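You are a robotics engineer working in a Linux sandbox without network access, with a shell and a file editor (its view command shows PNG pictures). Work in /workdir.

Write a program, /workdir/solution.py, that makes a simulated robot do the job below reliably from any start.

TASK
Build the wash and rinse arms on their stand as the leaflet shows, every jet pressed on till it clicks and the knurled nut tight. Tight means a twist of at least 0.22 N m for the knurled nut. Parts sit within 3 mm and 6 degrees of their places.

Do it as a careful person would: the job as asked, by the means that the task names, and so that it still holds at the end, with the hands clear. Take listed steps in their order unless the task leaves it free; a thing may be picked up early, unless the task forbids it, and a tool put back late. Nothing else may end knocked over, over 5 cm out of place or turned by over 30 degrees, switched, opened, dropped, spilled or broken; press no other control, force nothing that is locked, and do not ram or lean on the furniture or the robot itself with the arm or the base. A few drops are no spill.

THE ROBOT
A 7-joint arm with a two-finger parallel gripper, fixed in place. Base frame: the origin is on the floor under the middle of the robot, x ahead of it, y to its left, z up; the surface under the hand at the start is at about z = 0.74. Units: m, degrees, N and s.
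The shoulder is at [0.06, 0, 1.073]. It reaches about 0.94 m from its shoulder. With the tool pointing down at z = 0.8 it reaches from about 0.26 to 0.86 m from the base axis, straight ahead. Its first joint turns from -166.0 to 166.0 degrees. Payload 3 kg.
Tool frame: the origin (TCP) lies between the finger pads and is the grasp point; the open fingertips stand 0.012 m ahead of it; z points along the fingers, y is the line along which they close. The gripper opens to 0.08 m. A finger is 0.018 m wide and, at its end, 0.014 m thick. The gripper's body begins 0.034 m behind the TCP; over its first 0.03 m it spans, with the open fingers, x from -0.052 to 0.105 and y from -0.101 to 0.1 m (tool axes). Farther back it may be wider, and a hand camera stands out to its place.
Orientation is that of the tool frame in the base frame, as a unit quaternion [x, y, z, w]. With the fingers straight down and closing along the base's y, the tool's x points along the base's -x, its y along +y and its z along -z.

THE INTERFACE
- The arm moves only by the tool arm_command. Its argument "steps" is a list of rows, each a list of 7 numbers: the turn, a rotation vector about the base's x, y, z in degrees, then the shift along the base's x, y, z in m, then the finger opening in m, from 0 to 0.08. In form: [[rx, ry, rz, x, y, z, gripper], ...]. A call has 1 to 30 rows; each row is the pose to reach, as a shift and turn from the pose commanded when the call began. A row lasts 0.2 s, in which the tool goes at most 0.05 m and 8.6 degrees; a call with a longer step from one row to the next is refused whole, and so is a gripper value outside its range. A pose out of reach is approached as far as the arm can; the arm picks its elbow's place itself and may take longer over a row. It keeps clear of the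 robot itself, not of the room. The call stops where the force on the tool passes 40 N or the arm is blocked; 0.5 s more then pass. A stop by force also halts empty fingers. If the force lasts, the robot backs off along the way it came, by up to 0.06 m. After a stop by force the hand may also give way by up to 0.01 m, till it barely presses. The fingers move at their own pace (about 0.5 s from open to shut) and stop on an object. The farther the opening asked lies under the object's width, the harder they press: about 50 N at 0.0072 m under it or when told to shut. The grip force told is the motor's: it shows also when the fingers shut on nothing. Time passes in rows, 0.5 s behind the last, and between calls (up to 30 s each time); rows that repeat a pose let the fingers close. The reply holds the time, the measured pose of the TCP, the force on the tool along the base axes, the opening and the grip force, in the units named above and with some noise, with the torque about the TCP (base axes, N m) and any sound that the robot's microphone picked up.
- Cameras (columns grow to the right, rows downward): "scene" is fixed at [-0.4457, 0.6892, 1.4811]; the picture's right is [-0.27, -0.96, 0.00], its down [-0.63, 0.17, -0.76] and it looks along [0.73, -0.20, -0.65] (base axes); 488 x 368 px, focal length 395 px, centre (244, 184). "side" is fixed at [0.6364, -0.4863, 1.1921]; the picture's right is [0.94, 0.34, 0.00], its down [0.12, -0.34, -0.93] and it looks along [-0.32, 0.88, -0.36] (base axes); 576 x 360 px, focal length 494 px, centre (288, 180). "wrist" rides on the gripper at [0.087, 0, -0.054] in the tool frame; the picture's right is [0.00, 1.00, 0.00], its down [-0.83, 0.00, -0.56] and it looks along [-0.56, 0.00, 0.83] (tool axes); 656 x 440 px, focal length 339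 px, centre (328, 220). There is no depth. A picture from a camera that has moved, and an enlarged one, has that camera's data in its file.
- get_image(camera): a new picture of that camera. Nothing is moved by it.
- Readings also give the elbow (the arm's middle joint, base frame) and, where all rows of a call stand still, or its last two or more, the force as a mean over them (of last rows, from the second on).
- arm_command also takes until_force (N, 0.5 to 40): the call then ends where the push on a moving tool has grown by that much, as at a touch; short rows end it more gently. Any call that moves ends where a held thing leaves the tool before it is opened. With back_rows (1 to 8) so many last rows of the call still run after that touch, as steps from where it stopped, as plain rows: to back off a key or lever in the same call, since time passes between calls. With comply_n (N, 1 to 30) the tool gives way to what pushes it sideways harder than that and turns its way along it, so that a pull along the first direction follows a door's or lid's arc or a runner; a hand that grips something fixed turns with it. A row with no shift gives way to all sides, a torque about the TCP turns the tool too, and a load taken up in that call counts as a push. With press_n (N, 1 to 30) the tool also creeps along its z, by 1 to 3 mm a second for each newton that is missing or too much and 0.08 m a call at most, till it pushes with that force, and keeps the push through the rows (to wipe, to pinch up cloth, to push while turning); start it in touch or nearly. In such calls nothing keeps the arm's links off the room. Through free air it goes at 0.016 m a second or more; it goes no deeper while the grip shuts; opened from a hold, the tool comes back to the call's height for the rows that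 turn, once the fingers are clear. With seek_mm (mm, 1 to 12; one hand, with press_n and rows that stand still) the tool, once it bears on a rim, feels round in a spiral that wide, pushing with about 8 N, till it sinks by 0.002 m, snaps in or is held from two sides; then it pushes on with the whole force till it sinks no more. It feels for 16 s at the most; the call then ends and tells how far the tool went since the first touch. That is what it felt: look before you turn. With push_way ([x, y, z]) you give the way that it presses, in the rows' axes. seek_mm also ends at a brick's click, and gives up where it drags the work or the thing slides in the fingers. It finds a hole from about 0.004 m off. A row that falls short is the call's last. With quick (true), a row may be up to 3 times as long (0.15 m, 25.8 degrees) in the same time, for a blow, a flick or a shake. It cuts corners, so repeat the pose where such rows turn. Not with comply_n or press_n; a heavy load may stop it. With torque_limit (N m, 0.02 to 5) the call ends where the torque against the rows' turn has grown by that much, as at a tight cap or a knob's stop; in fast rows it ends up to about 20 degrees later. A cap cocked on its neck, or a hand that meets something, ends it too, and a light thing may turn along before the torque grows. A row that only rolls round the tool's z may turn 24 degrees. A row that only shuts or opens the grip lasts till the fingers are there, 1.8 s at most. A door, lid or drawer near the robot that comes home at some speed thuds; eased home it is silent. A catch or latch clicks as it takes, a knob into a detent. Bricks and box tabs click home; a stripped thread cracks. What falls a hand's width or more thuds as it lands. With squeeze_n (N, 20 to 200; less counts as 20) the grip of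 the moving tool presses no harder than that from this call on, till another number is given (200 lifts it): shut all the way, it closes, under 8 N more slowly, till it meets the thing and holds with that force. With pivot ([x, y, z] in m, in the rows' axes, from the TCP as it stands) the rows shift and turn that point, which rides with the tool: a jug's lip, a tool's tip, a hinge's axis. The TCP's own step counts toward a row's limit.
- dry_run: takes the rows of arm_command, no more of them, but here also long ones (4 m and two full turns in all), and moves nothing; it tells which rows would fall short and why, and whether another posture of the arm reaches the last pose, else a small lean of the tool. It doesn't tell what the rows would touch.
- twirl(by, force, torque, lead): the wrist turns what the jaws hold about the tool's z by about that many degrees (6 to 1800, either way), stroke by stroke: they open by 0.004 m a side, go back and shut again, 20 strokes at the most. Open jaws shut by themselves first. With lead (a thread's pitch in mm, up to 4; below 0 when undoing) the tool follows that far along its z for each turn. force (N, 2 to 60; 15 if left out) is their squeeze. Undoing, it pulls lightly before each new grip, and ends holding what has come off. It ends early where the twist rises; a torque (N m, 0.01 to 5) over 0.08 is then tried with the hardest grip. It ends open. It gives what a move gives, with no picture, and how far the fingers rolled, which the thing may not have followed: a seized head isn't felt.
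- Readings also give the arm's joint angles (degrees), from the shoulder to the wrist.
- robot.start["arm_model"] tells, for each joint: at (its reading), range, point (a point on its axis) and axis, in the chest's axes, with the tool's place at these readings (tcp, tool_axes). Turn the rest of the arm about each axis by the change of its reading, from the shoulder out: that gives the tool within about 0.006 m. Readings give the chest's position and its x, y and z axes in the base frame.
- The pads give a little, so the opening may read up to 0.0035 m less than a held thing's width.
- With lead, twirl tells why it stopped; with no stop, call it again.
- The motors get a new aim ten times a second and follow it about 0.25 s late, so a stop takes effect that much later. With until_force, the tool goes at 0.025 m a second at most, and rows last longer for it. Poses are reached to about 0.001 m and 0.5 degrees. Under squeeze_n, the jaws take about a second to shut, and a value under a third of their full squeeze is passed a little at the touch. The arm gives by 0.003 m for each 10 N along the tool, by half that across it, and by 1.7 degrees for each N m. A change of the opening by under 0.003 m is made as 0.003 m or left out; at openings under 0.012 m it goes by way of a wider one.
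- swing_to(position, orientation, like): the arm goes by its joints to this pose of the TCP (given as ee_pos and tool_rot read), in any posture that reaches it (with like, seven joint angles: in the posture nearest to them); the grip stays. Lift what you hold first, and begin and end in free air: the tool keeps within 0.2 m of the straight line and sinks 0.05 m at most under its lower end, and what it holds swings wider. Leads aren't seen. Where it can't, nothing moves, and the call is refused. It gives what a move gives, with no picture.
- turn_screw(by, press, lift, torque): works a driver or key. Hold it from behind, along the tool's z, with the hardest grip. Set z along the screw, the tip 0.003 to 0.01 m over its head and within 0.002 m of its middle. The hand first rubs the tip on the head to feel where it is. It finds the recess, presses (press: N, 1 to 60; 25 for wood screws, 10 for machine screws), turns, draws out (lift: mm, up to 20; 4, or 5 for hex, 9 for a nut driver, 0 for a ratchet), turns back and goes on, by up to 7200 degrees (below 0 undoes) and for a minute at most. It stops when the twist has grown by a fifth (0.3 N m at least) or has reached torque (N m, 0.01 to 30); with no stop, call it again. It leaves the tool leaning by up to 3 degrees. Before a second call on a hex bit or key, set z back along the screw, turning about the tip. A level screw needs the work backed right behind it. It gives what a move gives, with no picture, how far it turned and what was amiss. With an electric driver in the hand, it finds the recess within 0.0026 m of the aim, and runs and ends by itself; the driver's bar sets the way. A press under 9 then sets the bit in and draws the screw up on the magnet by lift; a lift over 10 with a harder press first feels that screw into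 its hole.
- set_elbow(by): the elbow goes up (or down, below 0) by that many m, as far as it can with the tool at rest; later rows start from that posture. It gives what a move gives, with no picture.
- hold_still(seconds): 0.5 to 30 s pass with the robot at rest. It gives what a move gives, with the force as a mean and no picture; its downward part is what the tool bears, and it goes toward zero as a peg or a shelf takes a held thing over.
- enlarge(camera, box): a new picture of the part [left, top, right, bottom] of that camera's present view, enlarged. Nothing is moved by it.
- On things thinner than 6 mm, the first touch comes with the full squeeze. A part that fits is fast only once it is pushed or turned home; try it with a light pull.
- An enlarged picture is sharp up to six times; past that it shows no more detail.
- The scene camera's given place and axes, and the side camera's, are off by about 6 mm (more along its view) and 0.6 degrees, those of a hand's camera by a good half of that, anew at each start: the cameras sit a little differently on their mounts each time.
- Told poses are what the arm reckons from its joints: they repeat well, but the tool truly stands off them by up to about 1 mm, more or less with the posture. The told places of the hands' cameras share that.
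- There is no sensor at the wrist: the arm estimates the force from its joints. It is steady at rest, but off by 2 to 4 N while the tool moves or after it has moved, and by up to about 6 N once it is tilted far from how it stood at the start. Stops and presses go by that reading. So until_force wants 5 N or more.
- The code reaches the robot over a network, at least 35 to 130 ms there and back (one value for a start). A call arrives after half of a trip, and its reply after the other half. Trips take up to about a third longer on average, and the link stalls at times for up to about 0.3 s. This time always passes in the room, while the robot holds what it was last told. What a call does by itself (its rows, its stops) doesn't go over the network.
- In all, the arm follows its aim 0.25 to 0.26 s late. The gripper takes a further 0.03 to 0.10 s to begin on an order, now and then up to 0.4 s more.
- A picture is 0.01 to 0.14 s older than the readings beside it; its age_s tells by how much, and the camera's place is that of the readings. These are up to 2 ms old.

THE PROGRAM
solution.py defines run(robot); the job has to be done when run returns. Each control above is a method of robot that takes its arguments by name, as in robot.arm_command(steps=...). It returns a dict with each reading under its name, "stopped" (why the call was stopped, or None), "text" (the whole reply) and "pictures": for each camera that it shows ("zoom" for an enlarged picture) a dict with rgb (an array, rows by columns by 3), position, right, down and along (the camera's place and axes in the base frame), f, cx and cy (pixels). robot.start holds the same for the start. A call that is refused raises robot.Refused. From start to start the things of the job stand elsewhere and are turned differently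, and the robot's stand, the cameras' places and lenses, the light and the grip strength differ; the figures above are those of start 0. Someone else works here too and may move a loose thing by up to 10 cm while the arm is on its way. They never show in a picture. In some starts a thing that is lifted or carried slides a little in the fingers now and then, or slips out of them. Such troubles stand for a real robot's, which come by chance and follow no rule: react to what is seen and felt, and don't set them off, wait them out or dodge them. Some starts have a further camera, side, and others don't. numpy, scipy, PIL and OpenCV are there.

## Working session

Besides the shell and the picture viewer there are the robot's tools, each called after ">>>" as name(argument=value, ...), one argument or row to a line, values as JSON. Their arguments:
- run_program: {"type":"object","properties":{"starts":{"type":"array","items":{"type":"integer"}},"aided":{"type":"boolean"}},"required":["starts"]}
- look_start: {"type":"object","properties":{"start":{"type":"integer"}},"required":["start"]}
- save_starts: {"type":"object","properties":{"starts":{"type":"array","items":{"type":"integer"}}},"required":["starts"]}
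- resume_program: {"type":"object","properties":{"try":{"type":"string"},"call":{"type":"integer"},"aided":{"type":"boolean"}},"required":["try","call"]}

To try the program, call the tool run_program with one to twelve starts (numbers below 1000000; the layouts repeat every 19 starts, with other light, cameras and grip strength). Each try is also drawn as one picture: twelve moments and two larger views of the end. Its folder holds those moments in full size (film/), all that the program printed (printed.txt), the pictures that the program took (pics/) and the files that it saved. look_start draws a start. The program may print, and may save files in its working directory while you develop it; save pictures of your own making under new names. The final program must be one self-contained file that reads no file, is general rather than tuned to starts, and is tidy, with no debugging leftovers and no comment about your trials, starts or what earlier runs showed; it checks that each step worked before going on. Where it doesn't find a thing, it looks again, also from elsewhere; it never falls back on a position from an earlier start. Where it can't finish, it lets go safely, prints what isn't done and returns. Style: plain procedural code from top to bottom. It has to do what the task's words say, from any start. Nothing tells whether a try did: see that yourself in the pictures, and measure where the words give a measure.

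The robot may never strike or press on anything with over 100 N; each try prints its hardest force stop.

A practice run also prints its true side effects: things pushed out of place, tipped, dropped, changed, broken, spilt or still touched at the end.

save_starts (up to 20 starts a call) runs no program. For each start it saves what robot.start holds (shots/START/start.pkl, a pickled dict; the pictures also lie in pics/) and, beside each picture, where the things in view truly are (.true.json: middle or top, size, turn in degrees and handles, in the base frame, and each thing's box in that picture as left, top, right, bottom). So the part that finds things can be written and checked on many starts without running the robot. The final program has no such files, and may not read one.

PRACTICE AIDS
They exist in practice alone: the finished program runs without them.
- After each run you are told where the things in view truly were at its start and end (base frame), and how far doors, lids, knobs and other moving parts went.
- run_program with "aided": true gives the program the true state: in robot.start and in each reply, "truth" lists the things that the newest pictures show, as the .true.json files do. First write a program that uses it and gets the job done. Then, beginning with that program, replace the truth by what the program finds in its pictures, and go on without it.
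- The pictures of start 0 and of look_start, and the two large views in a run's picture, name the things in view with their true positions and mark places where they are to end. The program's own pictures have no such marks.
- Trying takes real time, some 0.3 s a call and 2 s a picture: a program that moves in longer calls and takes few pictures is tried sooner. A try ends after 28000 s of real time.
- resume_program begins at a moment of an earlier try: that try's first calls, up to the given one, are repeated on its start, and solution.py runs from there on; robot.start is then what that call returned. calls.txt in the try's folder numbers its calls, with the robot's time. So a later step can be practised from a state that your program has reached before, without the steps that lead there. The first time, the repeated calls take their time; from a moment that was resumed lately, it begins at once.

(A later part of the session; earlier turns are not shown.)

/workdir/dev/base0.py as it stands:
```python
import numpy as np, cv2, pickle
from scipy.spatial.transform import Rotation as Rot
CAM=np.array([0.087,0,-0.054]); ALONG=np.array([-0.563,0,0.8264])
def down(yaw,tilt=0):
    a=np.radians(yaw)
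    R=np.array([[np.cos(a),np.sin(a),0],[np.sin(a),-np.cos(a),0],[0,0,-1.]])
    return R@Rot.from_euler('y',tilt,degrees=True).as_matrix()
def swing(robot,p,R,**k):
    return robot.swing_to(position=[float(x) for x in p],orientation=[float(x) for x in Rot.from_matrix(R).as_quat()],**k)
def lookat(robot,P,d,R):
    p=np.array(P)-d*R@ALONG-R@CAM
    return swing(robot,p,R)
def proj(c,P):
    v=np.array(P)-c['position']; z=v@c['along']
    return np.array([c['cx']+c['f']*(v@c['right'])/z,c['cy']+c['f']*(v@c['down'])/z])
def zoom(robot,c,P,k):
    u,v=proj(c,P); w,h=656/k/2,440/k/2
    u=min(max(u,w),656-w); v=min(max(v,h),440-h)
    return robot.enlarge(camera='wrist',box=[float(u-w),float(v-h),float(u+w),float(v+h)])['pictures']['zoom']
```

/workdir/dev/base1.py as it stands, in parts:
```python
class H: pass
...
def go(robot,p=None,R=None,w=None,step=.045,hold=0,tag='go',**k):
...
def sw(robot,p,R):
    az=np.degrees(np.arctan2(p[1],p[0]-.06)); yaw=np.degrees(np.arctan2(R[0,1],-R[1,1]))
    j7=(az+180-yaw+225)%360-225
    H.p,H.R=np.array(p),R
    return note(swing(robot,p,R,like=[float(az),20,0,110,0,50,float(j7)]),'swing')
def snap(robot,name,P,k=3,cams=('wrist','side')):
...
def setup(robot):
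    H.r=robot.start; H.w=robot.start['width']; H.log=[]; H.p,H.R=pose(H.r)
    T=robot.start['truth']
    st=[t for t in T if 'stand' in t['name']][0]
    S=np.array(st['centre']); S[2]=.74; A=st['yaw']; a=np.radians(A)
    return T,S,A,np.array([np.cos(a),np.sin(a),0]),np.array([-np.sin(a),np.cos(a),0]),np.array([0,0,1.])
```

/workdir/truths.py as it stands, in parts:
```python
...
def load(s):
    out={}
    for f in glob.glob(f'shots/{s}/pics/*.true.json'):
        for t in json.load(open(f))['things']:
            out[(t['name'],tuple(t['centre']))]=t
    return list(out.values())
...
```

```bash
cd /workdir/runs/010_start13 && cut -c1-330 printed.txt | sed -e "s/the force on the tool changed.*got/FORCE/" | head -130;  grep -n 'row 9' ../009_start13/printed.txt
```

```text
go | [0.3541 0.4058 0.8591] err [ 0.1 -0.2  0. ] [0. 0. 0.] F [0.5, -0.4, 1.7] T [0.09, 0.15, -0.02] w 0.0334 34.1 t 293.0 {'stopped in row 5': "FORCE"}
twirl | [0.3546 0.4058 0.8589] err [0. 0. 0.] [0. 0. 0.] F [0.4, -0.4, 0.8] T [0.12, -0.12, 0.07] w 0.0519 0.0 t 321.8 {'mean force': [0.52, -0.42, 0.92], 'fingers rolled': 360.0, 'strokes': 4}
chest axes: [[1.0, 0.0, 0.0], [0.0, 1.0, 0.0], [0.0, 0.0, 1.0]]
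stops so far: 1, the hardest at 40 N
fingers rolled: 360.0
strokes: 4
twirl | [0.3544 0.4056 0.8566] err [0. 0. 0.] [0. 0. 0.] F [-0.7, -0.8, 0.3] T [0.14, -0.09, 0.09] w 0.051 0.1 t 374.6 {'mean force': [-0.74, -0.74, 0.36], 'fingers rolled': 720.0, 'strokes': 6}
chest axes: [[1.0, 0.0, 0.0], [0.0, 1.0, 0.0], [0.0, 0.0, 1.0]]
stops so far: 1, the hardest at 40 N
fingers rolled: 720.0
strokes: 6
twirl | [0.3541 0.4054 0.8543] err [0. 0. 0.] [0. 0. 0.] F [-0.4, -1.5, 0.8] T [0.24, -0.11, 0.12] w 0.0491 0.1 t 426.0 {'mean force': [-0.43, -1.39, 1.0], 'fingers rolled': 720.0, 'strokes': 6}
chest axes: [[1.0, 0.0, 0.0], [0.0, 1.0, 0.0], [0.0, 0.0, 1.0]]
stops so far: 1, the hardest at 40 N
fingers rolled: 720.0
strokes: 6
twirl | [0.3546 0.4062 0.8514] err [0. 0. 0.] [0. 0. 0.] F [-1.3, 0.0, -0.1] T [0.0, -0.18, 0.01] w 0.0495 0.1 t 488.3 {'mean force': [-1.28, -0.19, -0.08], 'fingers rolled': 710.0, 'strokes': 7}
chest axes: [[1.0, 0.0, 0.0], [0.0, 1.0, 0.0], [0.0, 0.0, 1.0]]
stops so far: 1, the hardest at 40 N
fingers rolled: 710.0
strokes: 7
twirl | [0.3543 0.4053 0.8512] err [0. 0. 0.] [0. 0. 0.] F [0.1, -0.1, 1.2] T [0.09, -0.04, 0.16] w 0.0517 0.1 t 518.6 {'mean force': [-0.01, -0.1, 1.24], 'fingers rolled': 240.0, 'strokes': 4}
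chest axes: [[1.0, 0.0, 0.0], [0.0, 1.0, 0.0], [0.0, 0.0, 1.0]]
stops so far: 1, the hardest at 40 N
fingers rolled: 240.0
strokes: 4
stopped: the twist at the wrist rose to the torque asked for
go | [0.3543 0.4053 0.8512] err [0. 0. 0.] [0.1 0.1 0.2] F [0.1, -0.4, 1.2] T [0.27, 0.08, 0.4] w 0.0321 38.7 t 520.2 {'mean force': [-0.05, -0.18, 1.29]}
twist | [0.3543 0.4053 0.8511] err [ 0.   0.  -0.1] [0.1 0.2 0.7] F [1.2, -1.9, 1.5] T [0.33, 0.0, 0.47] w 0.0321 38.4 t 521.4 {'mean force': [1.0, -1.35, 1.82]}
twist | [0.3543 0.4053 0.8511] err [ 0.   0.  -0.1] [0.1 0.2 0.8] F [0.7, -1.7, 1.4] T [0.5, 0.02, 0.61] w 0.0323 38.5 t 522.5 {'mean force': [0.59, -1.57, 1.5]}
twist | [0.3543 0.4052 0.8511] err [ 0.  -0.1 -0.1] [0.2 0.2 0.9] F [-0.1, -1.0, 1.6] T [0.01, -0.12, 0.74] w 0.0323 39.0 t 523.7 {'mean force': [0.1, -1.38, 1.5]}
twist | [0.3543 0.4052 0.8511] err [ 0.  -0.1 -0.1] [ 0.1 -0.2  0.8] F [0.3, -1.0, 2.0] T [0.06, -0.02, 0.7] w 0.0323 38.5 t 524.8 {'mean force': [0.27, -1.29, 2.1]}
twist | [0.3543 0.4052 0.8511] err [ 0.  -0.1 -0.1] [ 0.1 -0.1  0.8] F [0.4, -0.7, 2.3] T [-0.05, -0.09, 0.57] w 0.0328 39.2 t 526.0 {'mean force': [0.51, -1.15, 2.23]}
twist | [0.3544 0.4053 0.8511] err [ 0.1  0.  -0.1] [ 0.1 -0.   0.8] F [0.2, -0.5, 2.6] T [-0.14, -0.07, 0.46] w 0.0328 39.0 t 527.1 {'mean force': [0.57, -0.73, 2.51]}
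go | [0.3544 0.4053 0.8511] err [ 0.1  0.  -0.1] [ 0.1  0.1 -0.3] F [-0.3, 0.1, 2.2] T [0.07, -0.11, 0.17] w 0.0497 0.0 t 528.5 {'mean force': [-0.13, -0.13, 2.18]}
go | [0.3537 0.4056 0.9001] err [-0.3 -0.4  0.1] [ 0.1  0.1 -0.3] F [-0.5, -0.1, 0.2] T [0.02, 0.01, 0.01] w 0.0497 0.1 t 529.4 {}
swing | [0.3174 0.4357 0.8922] err [ 0.4 -0.3  0.2] [ 0.2  0.2 -0.1] F [0.0, -1.0, 0.9] T [0.25, -0.04, 0.18] w 0.0497 0.1 t 531.6 {}
go | [0.3174 0.4357 0.8923] err [ 0.4 -0.3  0.3] [0.2 0.2 0. ] F [0.0, -1.0, 1.1] T [0.26, -0.03, 0.18] w 0.0 28.3 t 533.0 {'mean force': [0.02, -1.06, 0.96]}
go | [0.3177 0.4362 0.8288] err [ 0.7  0.2 -0.2] [0.2 0.2 0. ] F [0.0, -0.2, 0.4] T [0.08, -0.08, 0.22] w 0.0 27.7 t 533.9 {}
go | [0.3175 0.436  0.8236] err [0.5 0.  0. ] [0.2 0.2 0. ] F [1.1, -0.9, 1.2] T [0.1, 0.07, 0.2] w 0.0 27.6 t 536.1 {'stopped in row 8': "FORCE"}
push | [0.3175 0.4361 0.8236] err [0.5 0.1 1. ] [0.2 0.2 0. ] F [1.0, -0.9, 2.7] T [0.05, 0.09, 0.21] w 0.0 27.8 t 537.0 {}
push | [0.3175 0.4362 0.8235] err [0.5 0.2 1.9] [0.2 0.2 0. ] F [0.6, -1.9, 5.3] T [0.07, 0.1, 0.2] w 0.0 28.4 t 538.0 {}
push | [0.3176 0.436  0.8235] err [0.6 0.  2.9] [0.1 0.1 0. ] F [0.7, -0.7, 7.0] T [0.1, 0.08, 0.2] w 0.0 27.9 t 538.9 {}
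push | [0.3177 0.4362 0.8234] err [0.7 0.2 3.8] [ 0.3  0.  -0.1] F [-0.6, -3.3, 9.8] T [0.1, 0.07, 0.2] w 0.0 27.8 t 539.9 {}
push | [0.3178 0.4361 0.8234] err [0.8 0.1 4.8] [ 0.3  0.  -0.1] F [-0.6, -2.3, 11.5] T [0.1, 0.07, 0.22] w 0.0 28.1 t 540.8 {}
push | [0.3176 0.4362 0.8233] err [0.6 0.2 5.7] [ 0.3  0.  -0.1] F [0.8, -2.9, 13.7] T [0.08, 0.04, 0.17] w 0.0 27.9 t 541.8 {}
push | [0.3178 0.4362 0.8233] err [0.8 0.2 6.7] [ 0.3  0.  -0.1] F [-1.2, -3.6, 16.1] T [0.09, 0.08, 0.19] w 0.0 28.1 t 542.7 {}
push | [0.3177 0.4363 0.8232] err [0.7 0.3 7.6] [ 0.4 -0.  -0.1] F [0.1, -4.3, 18.5] T [0.06, 0.09, 0.21] w 0.0 27.8 t 543.6 {}
push | [0.318  0.4364 0.8231] err [1.  0.4 8.5] [ 0.3  0.1 -0.1] F [-2.2, -4.7, 20.5] T [0.04, 0.1, 0.21] w 0.0 28.1 t 544.6 {}
push | [0.3178 0.4365 0.8231] err [0.8 0.5 9.5] [ 0.3  0.  -0.1] F [-0.6, -5.2, 20.7] T [0.05, 0.09, 0.22] w 0.0 27.8 t 545.5 {}
push | [0.318  0.4365 0.8225] err [1.  0.5 9.9] [ 0.3  0.1 -0.1] F [-2.8, -5.8, 22.9] T [0.1, 0.15, 0.21] w 0.0 27.4 t 546.5 {'heard': 'snap'}
go | [0.3174 0.4353 0.8923] err [ 0.4 -0.7  0.3] [ 0.2  0.2 -0.1] F [0.0, -0.9, -0.1] T [0.11, -0.02, 0.09] w 0.0 28.2 t 547.4 {}
swing | [0.2389 0.501  0.8922] err [-0.1  0.   0.2] [ 0.   0.1 -0.1] F [-1.0, 0.2, -1.0] T [0.14, -0.12, 0.08] w 0.0 27.7 t 548.6 {}
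go | [0.2392 0.5008 0.8922] err [ 0.2 -0.2  0.2] [ 0.2  0.2 -0.1] F [-0.8, -0.2, -0.7] T [0.17, -0.11, 0.08] w 0.0 27.8 t 549.8 {'mean force': [-0.75, -0.21, -0.72]}
go | [0.239  0.5005 0.8293] err [ 0.  -0.5  0.3] [0.  0.1 0. ] F [0.8, -0.6, -0.1] T [0.17, 0.22, 0.2] w 0.0 28.3 t 550.7 {}
go | [0.2386 0.5008 0.8237] err [-0.4 -0.2  0. ] [0.2 0.2 0. ] F [0.9, -0.2, 1.8] T [0.08, 0.18, 0.28] w 0.0 27.8 t 552.9 {'stopped in row 8': "FORCE"}
push | [0.2387 0.5009 0.8236] err [-0.3 -0.1  0.9] [0.2 0.2 0. ] F [0.7, -0.5, 4.1] T [0.09, 0.17, 0.3] w 0.0 28.3 t 553.8 {}
push | [0.2387 0.501  0.8236] err [-0.3  0.   1.9] [0.2 0.2 0. ] F [0.5, -1.3, 6.1] T [0.08, 0.17, 0.26] w 0.0 27.8 t 554.8 {}
push | [0.2387 0.5011 0.8235] err [-0.3  0.1  2.8] [0.2 0.2 0. ] F [0.1, -2.1, 8.5] T [0.06, 0.18, 0.28] w 0.0 27.5 t 555.7 {}
push | [0.2388 0.5012 0.8234] err [-0.2  0.2  3.7] [ 0.2  0.2 -0.1] F [0.0, -3.1, 10.9] T [0.03, 0.19, 0.29] w 0.0 28.0 t 556.7 {}
push | [0.2388 0.5013 0.8233] err [-0.2  0.3  4.6] [ 0.1  0.1 -0.1] F [-0.3, -3.8, 13.3] T [0.01, 0.19, 0.28] w 0.0 27.8 t 557.6 {}
push | [0.2391 0.5015 0.8232] err [0.1 0.5 5.5] [ 0.1  0.1 -0.1] F [-0.5, -4.5, 15.4] T [-0.01, 0.19, 0.28] w 0.0 27.9 t 558.5 {}
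push | [0.2391 0.5015 0.8231] err [0.1 0.5 6.4] [ 0.3  0.1 -0.1] F [-0.5, -3.4, 17.3] T [0.04, 0.17, 0.27] w 0.0 28.3 t 559.5 {}
push | [0.2391 0.5015 0.8231] err [0.1 0.5 7.4] [ 0.3  0.1 -0.1] F [-0.5, -3.2, 17.2] T [0.0, 0.16, 0.26] w 0.0 27.6 t 560.5 {}
push | [0.2392 0.5016 0.8231] err [0.2 0.6 8.4] [ 0.3  0.1 -0.1] F [-0.4, -3.7, 19.4] T [0.01, 0.19, 0.26] w 0.0 27.7 t 561.4 {}
push | [0.2391 0.5011 0.8223] err [0.1 0.1 8.6] [ 0.3  0.1 -0.1] F [-0.4, -5.2, 20.4] T [-0.02, 0.27, 0.2] w 0.0 27.9 t 562.3 {'heard': 'snap'}
go | [0.2389 0.5003 0.892 ] err [-0.1 -0.7  0. ] [0.2 0.2 0. ] F [-0.1, 0.2, 1.3] T [0.07, -0.14, 0.06] w 0.0 28.1 t 563.3 {}
swing | [0.4413 0.3347 0.892 ] err [ 0.3 -0.3  0. ] [-0.1 -0.1 -0.1] F [0.1, -0.9, -0.1] T [0.14, 0.04, 0.24] w 0.0 27.2 t 568.8 {}
go | [0.4411 0.3348 0.8919] err [ 0.1 -0.2 -0.1] [-0.1 -0.1 -0.1] F [0.1, -1.0, -0.1] T [0.12, 0.03, 0.22] w 0.0 27.6 t 569.9 {'mean force': [0.16, -0.82, -0.19]}
go | [0.4416 0.3354 0.8294] err [0.6 0.4 0.4] [-0.1 -0.1 -0.1] F [-0.4, -1.2, 0.7] T [0.12, -0.01, 0.18] w 0.0 28.2 t 570.9 {}
go | [0.441  0.3354 0.8237] err [0.  0.4 0. ] [-0.1 -0.1 -0.1] F [-0.3, -0.7, 1.6] T [0.09, 0.09, 0.26] w 0.0 28.5 t 573.0 {'stopped in row 8': "FORCE"}
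push | [0.4411 0.3349 0.8235] err [ 0.1 -0.1  0.8] [-0.1 -0.1 -0.1] F [-0.5, -0.3, 4.3] T [0.05, 0.13, 0.2] w 0.0 28.0 t 574.0 {}
push | [0.4413 0.335  0.8234] err [0.3 0.  1.7] [-0.1 -0.1 -0.1] F [-0.7, -0.7, 6.4] T [0.06, 0.16, 0.2] w 0.0 27.6 t 574.9 {}
push | [0.4414 0.3353 0.8234] err [0.4 0.3 2.7] [-0.1 -0.1 -0.1] F [-1.5, -1.1, 8.8] T [0.04, 0.15, 0.21] w 0.0 27.4 t 575.9 {}
push | [0.4415 0.3354 0.8233] err [0.5 0.4 3.6] [-0.1 -0.1 -0.1] F [-2.3, -2.1, 11.2] T [0.04, 0.17, 0.22] w 0.0 27.5 t 576.8 {}
push | [0.4415 0.3353 0.8232] err [0.5 0.3 4.5] [-0.2 -0.2 -0.1] F [-2.6, -0.6, 13.2] T [0.01, 0.15, 0.19] w 0.0 28.1 t 577.8 {}
push | [0.4417 0.3355 0.8233] err [0.7 0.5 5.6] [-0.1 -0.1 -0.1] F [-3.7, -3.0, 15.8] T [-0.01, 0.2, 0.19] w 0.0 27.7 t 578.7 {}
push | [0.4417 0.3354 0.8232] err [0.7 0.4 6.5] [-0.2 -0.2 -0.1] F [-4.0, -1.8, 17.9] T [0.0, 0.21, 0.15] w 0.0 27.4 t 579.6 {}
push | [0.4417 0.3354 0.8232] err [0.7 0.4 7.5] [-0.2 -0.2 -0.1] F [-4.0, -1.7, 17.8] T [-0.02, 0.19, 0.19] w 0.0 28.0 t 580.6 {}
push | [0.4419 0.3355 0.8231] err [0.9 0.5 8.4] [-0.2 -0.2 -0.1] F [-4.4, -1.8, 20.1] T [-0.04, 0.21, 0.2] w 0.0 28.1 t 581.5 {}
push | [0.442  0.3358 0.8229] err [1.  0.8 9.2] [-0.1 -0.2 -0.1] F [-3.0, -2.7, 21.8] T [-0.05, 0.21, 0.19] w 0.0 27.6 t 582.5 {}
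push | [0.4422 0.336  0.8228] err [ 1.2  1.  10.1] [-0.1 -0.3 -0.1] F [-2.7, -2.6, 23.4] T [-0.07, 0.19, 0.17] w 0.0 28.2 t 583.4 {}
push | [0.4419 0.336  0.8223] err [ 0.9  1.  10.6] [-0.1 -0.3 -0.1] F [-4.7, -4.1, 26.1] T [-0.04, 0.25, 0.21] w 0.0 28.1 t 584.4 {'heard': 'snap'}
go | [0.4408 0.3347 0.8919] err [-0.2 -0.3 -0.1] [-0.1 -0.1 -0.1] F [-0.3, -0.2, 0.8] T [0.05, -0.02, 0.11] w 0.0 28.1 t 585.5 {}
58:go | [0.4674 0.3104 0.8043] err [ 0.  -0.5  0. ] [ 0.1  0.1 -0.2] F [0.7, 0.3, 0.9] T [0.09, -0.05, 0.13] w 0.0167 37.5 t 210.1 {'stopped in row 9': "the force on the tool changed by as much as was asked; the commanded pose now lies on the row's line, as far along as the tool got"}
```

```bash
cd /workdir && tail -1 runs/010_start13/calls.txt; cat > dev/x9.py <<'EOF'
def run(robot):
    T,S,A,ex,ey,ez=setup(robot); H.w=.034
    for i,x in enumerate((.148,.113)):
        t=min([t for t in T if 'jet' in t['name']],key=lambda t:np.linalg.norm(t['centre']-(S+x*ex+.06*ez)))
        N=np.array(t['centre']); R=down(A+(180 if x<0 else 0))
        sw(robot,N+.09*ez,R); go(robot,N+.03*ez,w=.034,hold=1); snap(robot,f'8{i}a',N,4)
        go(robot,N+.006*ez,hold=1);go(robot,w=.008,hold=2)
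        for k in range(4):
            r=go(robot,H.p+.001*ez,hold=1,tag='pull')
        snap(robot,f'8{i}b',N,4)
        go(robot,N+.006*ez,hold=1)
        go(robot,w=.034,hold=2)
        go(robot,N+.09*ez)
EOF
cat dev/base0.py dev/base1.py dev/x9.py > solution.py
```

```text
431 585.5 s arm_command
```

>>> resume_program(
  try="010_start13",
  call=431,
  aided=true,
)

```text
start 13: the program ran to its end; ended at 609 s after 38 calls; force stops 0; side effects: none; picture: runs/011_start13/film.png
truly, at the start (base frame, m): spray arm stand middle [0.354, 0.406, 0.792], turned -40.0 degrees; thrust washer middle [0.297, 0.693, 0.758], turned -45.0 degrees; long wash arm middle [0.122, 0.691, 0.76], turned 45.0 degrees; spacer bush middle [0.577, 0.463, 0.751], turned 141.0 degrees; short rinse arm middle [0.576, 0.115, 0.758], turned 16.0 degrees; thrust washer middle [0.622, 0.368, 0.758], turned -45.0 degrees; black wash jet middle [0.108, 0.556, 0.757], turned 28.0 degrees; black wash jet middle [0.191, 0.539, 0.757], turned 172.0 degrees; black wash jet middle [0.185, 0.66, 0.757], turned -142.0 degrees; black wash jet middle [0.105, 0.602, 0.757], turned -37.0 degrees; black wash jet middle [0.264, 0.614, 0.757], turned 142.0 degrees; black wash jet middle [0.104, 0.49, 0.757], turned -104.0 degrees; red drive jet middle [0.079, 0.794, 0.749], turned -40.0 degrees; red drive jet middle [0.237, 0.726, 0.757], turned 70.0 degrees; blue rinse jet middle [0.488, 0.227, 0.756], turned 145.0 degrees; blue rinse jet middle [0.528, 0.314, 0.756], turned 78.0 degrees
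truly, at the end (base frame, m): spray arm stand middle [0.353, 0.406, 0.792], turned -40.0 degrees; thrust washer middle [0.353, 0.406, 0.772], turned -56.0 degrees; long wash arm middle [0.353, 0.406, 0.787], turned 140.0 degrees; spacer bush middle [0.353, 0.406, 0.802], turned 139.0 degrees; short rinse arm middle [0.354, 0.406, 0.823], turned 50.0 degrees; thrust washer middle [0.354, 0.406, 0.828], turned -46.0 degrees; black wash jet middle [0.389, 0.376, 0.801], turned -151.0 degrees; black wash jet middle [0.467, 0.312, 0.8], turned -8.0 degrees; black wash jet middle [0.266, 0.478, 0.8], turned -145.0 degrees; black wash jet middle [0.317, 0.436, 0.801], turned -35.0 degrees; black wash jet middle [0.265, 0.614, 0.757], turned 142.0 degrees; black wash jet middle [0.44, 0.334, 0.801], turned 74.0 degrees; red drive jet middle [0.079, 0.794, 0.749], turned -40.0 degrees; red drive jet middle [0.239, 0.5, 0.8], turned 70.0 degrees; blue rinse jet middle [0.487, 0.225, 0.756], turned -126.0 degrees; blue rinse jet middle [0.531, 0.314, 0.756], turned -7.0 degrees
0.28, 0.13, 1.02]}
pull | [0.4674 0.3116 0.8073] err [ 0.4 -0.4  0.3] [-0.2  0.1 -0.1] F [-1.2, -0.1, 0.6] T [0.09, -0.01, 0.04] w 0.0167 33.5 t 591.0 {}
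pull | [0.4673 0.3115 0.8084] err [ 0.3 -0.5  0.4] [-0.2  0.1 -0.1] F [-0.3, -0.2, 0.7] T [0.07, -0.12, 0.02] w 0.0167 34.0 t 592.0 {}
pull | [0.4673 0.3115 0.809 ] err [ 0.3 -0.5  0. ] [-0.2  0.1 -0.1] F [-0.1, 0.1, 0.9] T [0.11, -0.15, -0.06] w 0.0167 33.9 t 592.9 {}
pull | [0.4672 0.3115 0.8103] err [ 0.2 -0.5  0.3] [-0.2  0.1 -0.1] F [-0.1, 0.0, 1.3] T [0.11, -0.07, -0.04] w 0.0167 33.5 t 593.9 {}
go | [0.4672 0.3115 0.8062] err [ 0.2 -0.5  0.2] [-0.1 -0.1 -0.1] F [-0.2, 0.8, 2.3] T [-0.01, -0.13, 0.06] w 0.0167 33.7 t 595.1 {}
go | [0.4672 0.3114 0.8062] err [ 0.2 -0.6  0.2] [-0.2  0.1 -0.1] F [-0.1, 0.6, 1.8] T [-0.01, -0.11, 0.07] w 0.0337 0.0 t 596.4 {'mean force': [-0.27, 0.53, 1.77]}
go | [0.4668 0.3114 0.8898] err [-0.2 -0.6 -0.2] [-0.1 -0.1 -0.1] F [-0.4, -1.0, 0.5] T [0.16, 0.0, 0.14] w 0.0337 0.0 t 597.4 {}
swing | [0.4401 0.334  0.8904] err [0.1 0.  0.4] [-0.1 -0.1 -0.1] F [-0.3, 0.0, 1.0] T [0.17, -0.09, 0.08] w 0.0337 0.0 t 598.2 {}
go | [0.4398 0.3333 0.8303] err [-0.2 -0.7  0.3] [-0.2  0.1 -0.1] F [0.4, -1.1, 2.0] T [0.22, 0.11, 0.15] w 0.0337 0.1 t 599.3 {}
go | [0.4396 0.334  0.8063] err [-0.4  0.   0.3] [-0.1 -0.1 -0.1] F [0.6, -0.6, 1.5] T [0.07, 0.02, 0.24] w 0.0337 0.2 t 600.5 {}
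go | [0.4396 0.334  0.8063] err [-0.4  0.   0.3] [-0.2  0.1 -0.1] F [0.5, -0.6, 1.8] T [0.11, 0.05, 0.2] w 0.0165 35.4 t 601.9 {'mean force': [0.58, -0.68, 1.67]}
pull | [0.4396 0.334  0.8064] err [-0.4  0.  -0.6] [-0.2  0.1 -0.1] F [1.1, -0.1, -1.1] T [0.09, 0.06, 0.22] w 0.0165 35.8 t 602.8 {}
pull | [0.4396 0.334  0.8064] err [-0.4  0.  -1.6] [-0.2  0.1 -0.1] F [1.2, -0.1, -4.1] T [0.13, 0.04, 0.21] w 0.0165 36.2 t 603.8 {}
pull | [0.4396 0.3339 0.8064] err [-0.4 -0.1 -2.6] [-0.2  0.1 -0.1] F [1.3, -0.2, -7.2] T [0.1, 0.06, 0.21] w 0.0165 35.7 t 604.7 {}
pull | [0.4396 0.3339 0.8065] err [-0.4 -0.1 -3.5] [-0.2  0.1 -0.1] F [1.2, -0.1, -10.4] T [0.12, 0.06, 0.21] w 0.0165 36.2 t 605.7 {}
go | [0.4396 0.334  0.8064] err [-0.4  0.   0.4] [-0.2  0.1 -0.1] F [-1.6, -2.5, 1.7] T [0.08, 0.1, 0.21] w 0.0165 36.0 t 606.9 {}
go | [0.4396 0.334  0.8065] err [-0.4  0.   0.5] [-0.1 -0.1 -0.1] F [0.3, -0.3, 1.0] T [0.15, 0.1, 0.04] w 0.0343 0.1 t 608.2 {'mean force': [-0.12, -0.89, 0.32]}
go | [0.4403 0.3332 0.8904] err [ 0.3 -0.8  0.4] [-0.1 -0.1 -0.1] F [0.0, 0.0, 0.9] T [0.02, 0.08, 0.05] w 0.0343 0.0 t 609.2 {}
```

```bash
cd /workdir && python3 - <<'EOF'
import pickle,numpy as np
np.set_printoptions(suppress=True,precision=4,linewidth=200)
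for s in (0,7):
    d=pickle.load(open(f'shots/{s}/start.pkl','rb'))
    print({k:v for k,v in d.items() if k not in ('pictures','text','truth')})
for s in range(19):
    d=pickle.load(open(f'shots/{s}/start.pkl','rb'))
    print(s,d['ee_pos'],d['tool_rot'],d['joint angles'],d['chest position'],list(d['pictures']))
print({k:(v if k!='rgb' else v.shape) for k,v in d['pictures']['wrist'].items()})
EOF
```

```text
{'stopped': None, 'time_s': 0.0, 'ee_pos': [0.2779, 0.3687, 1.0329], 'tool_rot': [0.0, 1.0, 0.0, 0.0], 'wrist_force': [0.0, 0.0, -0.1], 'wrist_torque': [0.03, 0.0, 0.0], 'width': 0.08, 'grip_force': 0.1, 'joint angles': [59.2, -17.9, 0.2, 143.9, 0.1, 54.0, 59.3], 'elbow': [0.0499, -0.0161, 1.399], 'chest position': [-0.0, 0.0, 1.073], 'chest axes': [[1.0, 0.0002, 0.0], [-0.0002, 1.0, 0.0], [0.0, 0.0, 1.0]], 'arm_model': {'at': [59.19, -17.93, 0.21, 143.94, 0.07, 54.0, 59.32], 'range': [[-164.0, 164.0], [-99.0, 99.0], [-164.0, 164.0], [6.0, 174.0], [-164.0, 164.0], [-33.0, 179.0], [-209.0, 119.0]], 'point': [[0.06, 0.0, 0.0], [0.06, 0.0, 0.0], [0.0102, -0.0835, 0.3007], [0.0501, -0.016, 0.3261], [0.2331, 0.293, 0.167], [0.2331, 0.293, 0.167], [0.278, 0.3687, 0.0599]], 'axis': [[0.0, 0.0, 1.0], [-0.8588, 0.5122, 0.0], [-0.1577, -0.2643, 0.9515], [-0.8607, 0.5092, -0.0012], [0.4124, 0.6958, -0.5881], [-0.8603, 0.5098, -0.0002], [0.0, -0.0004, -1.0]], 'slides': [False, False, False, False, False, False, False], 'tcp': [0.278, 0.3686, -0.0401], 'tool_axes': [[-1.0, -0.0006, 0.0], [-0.0006, 1.0, -0.0004], [0.0, -0.0004, -1.0]]}}
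{'stopped': None, 'time_s': 0.0, 'ee_pos': [0.2353, -0.4213, 1.0048], 'tool_rot': [0.001, 1.0, 0.0, 0.0], 'wrist_force': [0.0, 0.0, 0.0], 'wrist_torque': [-0.01, 0.01, 0.0], 'width': 0.0799, 'grip_force': 0.0, 'joint angles': [-65.2, -10.6, -2.2, 141.1, -0.5, 49.5, -67.0], 'elbow': [0.067, -0.0219, 1.399], 'chest position': [-0.0, -0.0001, 1.0732], 'chest axes': [[1.0, 0.0, 0.0], [0.0, 1.0, 0.0], [0.0, 0.0, 1.0]], 'arm_model': {'at': [-65.22, -10.61, -2.18, 141.13, -0.5, 49.48, -66.97], 'range': [[-164.0, 164.0], [-99.0, 99.0], [-164.0, 164.0], [6.0, 174.0], [-164.0, 164.0], [-33.0, 179.0], [-209.0, 119.0]], 'point': [[0.06, 0.0, 0.0], [0.06, 0.0, 0.0], [0.0356, 0.0528, 0.3106], [0.0667, -0.0221, 0.3258], [0.2009, -0.3404, 0.1389], [0.2009, -0.3404, 0.1389], [0.2352, -0.4214, 0.0319]], 'axis': [[0.0, 0.0, 1.0], [0.9079, 0.4191, 0.0], [-0.0772, 0.1671, 0.9829], [0.923, 0.3848, 0.007], [0.2967, -0.6998, -0.6499], [0.9208, 0.3901, 0.0004], [0.0003, 0.0003, -1.0]], 'slides': [False, False, False, False, False, False, False], 'tcp': [0.2353, -0.4214, -0.0681], 'tool_axes': [[-1.0, 0.0012, -0.0003], [0.0012, 1.0, 0.0003], [0.0003, 0.0003, -1.0]]}}
0 [0.2779, 0.3687, 1.0329] [0.0, 1.0, 0.0, 0.0] [59.2, -17.9, 0.2, 143.9, 0.1, 54.0, 59.3] [-0.0, 0.0, 1.073] ['scene', 'wrist', 'side']
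1 [0.4876, -0.0181, 1.0284] [0.0, 1.0, 0.0, 0.0] [-1.0, -17.6, -1.4, 144.4, -0.5, 53.3, -2.0] [0.0002, 0.0001, 1.0728] ['scene', 'wrist', 'side']
2 [0.1435, 0.3894, 1.0317] [0.0, 1.0, 0.0, 0.0] [76.2, -23.4, 1.7, 149.0, 0.8, 54.4, 77.2] [0.0002, 0.0, 1.0731] ['scene', 'wrist', 'side']
3 [0.4785, 0.081, 1.0881] [0.0, 1.0, 0.0, -0.001] [10.0, -21.9, 0.8, 139.0, 0.4, 62.9, 10.7] [0.0, -0.0001, 1.0732] ['scene', 'wrist', 'side']
4 [0.1595, 0.4851, 1.001] [0.0, 1.0, -0.001, 0.0] [78.1, -3.8, 0.3, 134.1, 0.0, 49.8, 78.4] [0.0001, 0.0, 1.0731] ['scene', 'wrist', 'side']
5 [0.0051, 0.4498, 0.997] [0.0, 1.0, 0.0, 0.0] [55.5, -13.8, 41.2, 142.0, 12.0, 49.1, 88.0] [0.0, -0.0002, 1.073] ['scene', 'wrist', 'side']
6 [0.3748, -0.1107, 1.086] [0.002, 1.0, 0.001, -0.001] [-15.1, -40.0, -3.8, 153.0, -2.6, 67.1, -16.9] [-0.0, 0.0001, 1.0731] ['scene', 'wrist', 'side']
7 [0.2353, -0.4213, 1.0048] [0.001, 1.0, 0.0, 0.0] [-65.2, -10.6, -2.2, 141.1, -0.5, 49.5, -67.0] [-0.0, -0.0001, 1.0732] ['scene', 'wrist', 'side']
8 [0.2316, 0.3493, 1.0169] [0.002, 1.0, 0.0, 0.0] [62.7, -23.8, 1.1, 151.8, 0.6, 52.0, 63.5] [0.0, 0.0, 1.073] ['scene', 'wrist', 'side']
9 [0.434, 0.3537, 0.9893] [-0.001, 1.0, 0.0, 0.0] [42.7, 0.3, 0.7, 131.2, -0.1, 48.5, 43.3] [0.0, 0.0001, 1.073] ['scene', 'wrist', 'side']
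10 [0.4669, 0.1711, 1.0141] [0.0, 1.0, 0.0, 0.0] [22.4, -14.0, 0.4, 143.2, 0.2, 50.8, 22.7] [0.0001, -0.0001, 1.0732] ['scene', 'wrist', 'side']
11 [0.2031, 0.3568, 1.0001] [0.0, 1.0, -0.001, -0.001] [67.0, -23.0, 1.1, 153.9, 0.7, 49.2, 67.6] [0.0001, -0.0, 1.0731] ['scene', 'wrist', 'side']
12 [0.4154, 0.3143, 0.9987] [-0.001, 1.0, 0.0, 0.001] [41.3, -7.0, 0.1, 138.3, 0.0, 48.7, 41.4] [-0.0, 0.0001, 1.0731] ['scene', 'wrist', 'side']
13 [0.0297, 0.4958, 1.0606] [0.0, 1.0, 0.001, 0.0] [52.6, -10.4, 39.5, 129.3, 7.8, 58.9, 87.5] [0.0, -0.0001, 1.073] ['scene', 'wrist', 'side']
14 [0.3849, 0.2389, 1.092] [-0.002, 1.0, 0.0, 0.001] [35.8, -26.4, 0.4, 142.4, 0.1, 63.9, 36.0] [-0.0002, -0.0001, 1.073] ['scene', 'wrist', 'side']
15 [0.2293, 0.314, 1.0113] [0.001, 1.0, 0.001, 0.0] [61.0, -29.9, 0.7, 157.6, 0.5, 52.2, 61.4] [0.0002, 0.0003, 1.073] ['scene', 'wrist', 'side']
16 [0.3286, 0.4533, 1.0855] [-0.001, 1.0, 0.0, 0.0] [59.3, -4.2, 0.0, 121.3, 0.0, 62.9, 59.3] [-0.0001, -0.0001, 1.0729] ['scene', 'wrist', 'side']
17 [0.5232, 0.0862, 1.024] [-0.001, 1.0, 0.0, 0.0] [8.3, -9.7, 2.2, 137.1, 0.5, 52.7, 10.0] [0.0001, -0.0001, 1.0729] ['scene', 'wrist', 'side']
18 [0.2, 0.3814, 1.0588] [0.0, 1.0, 0.0, 0.0] [68.5, -23.9, 1.3, 145.2, 0.6, 58.6, 69.3] [0.0001, 0.0001, 1.0729] ['scene', 'wrist', 'side']
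{'position': array([0.1136, 0.3803, 1.1118]), 'right': array([0.0011, 1.    , 0.0005]), 'down': array([ 0.8277, -0.0012,  0.5613]), 'along': array([ 0.5613, -0.0002, -0.8277]), 'f': 339.4, 'cx': 328.0, 'cy': 220.0, 'age_s': 0.105, 'rgb': (440, 656, 3)}
```

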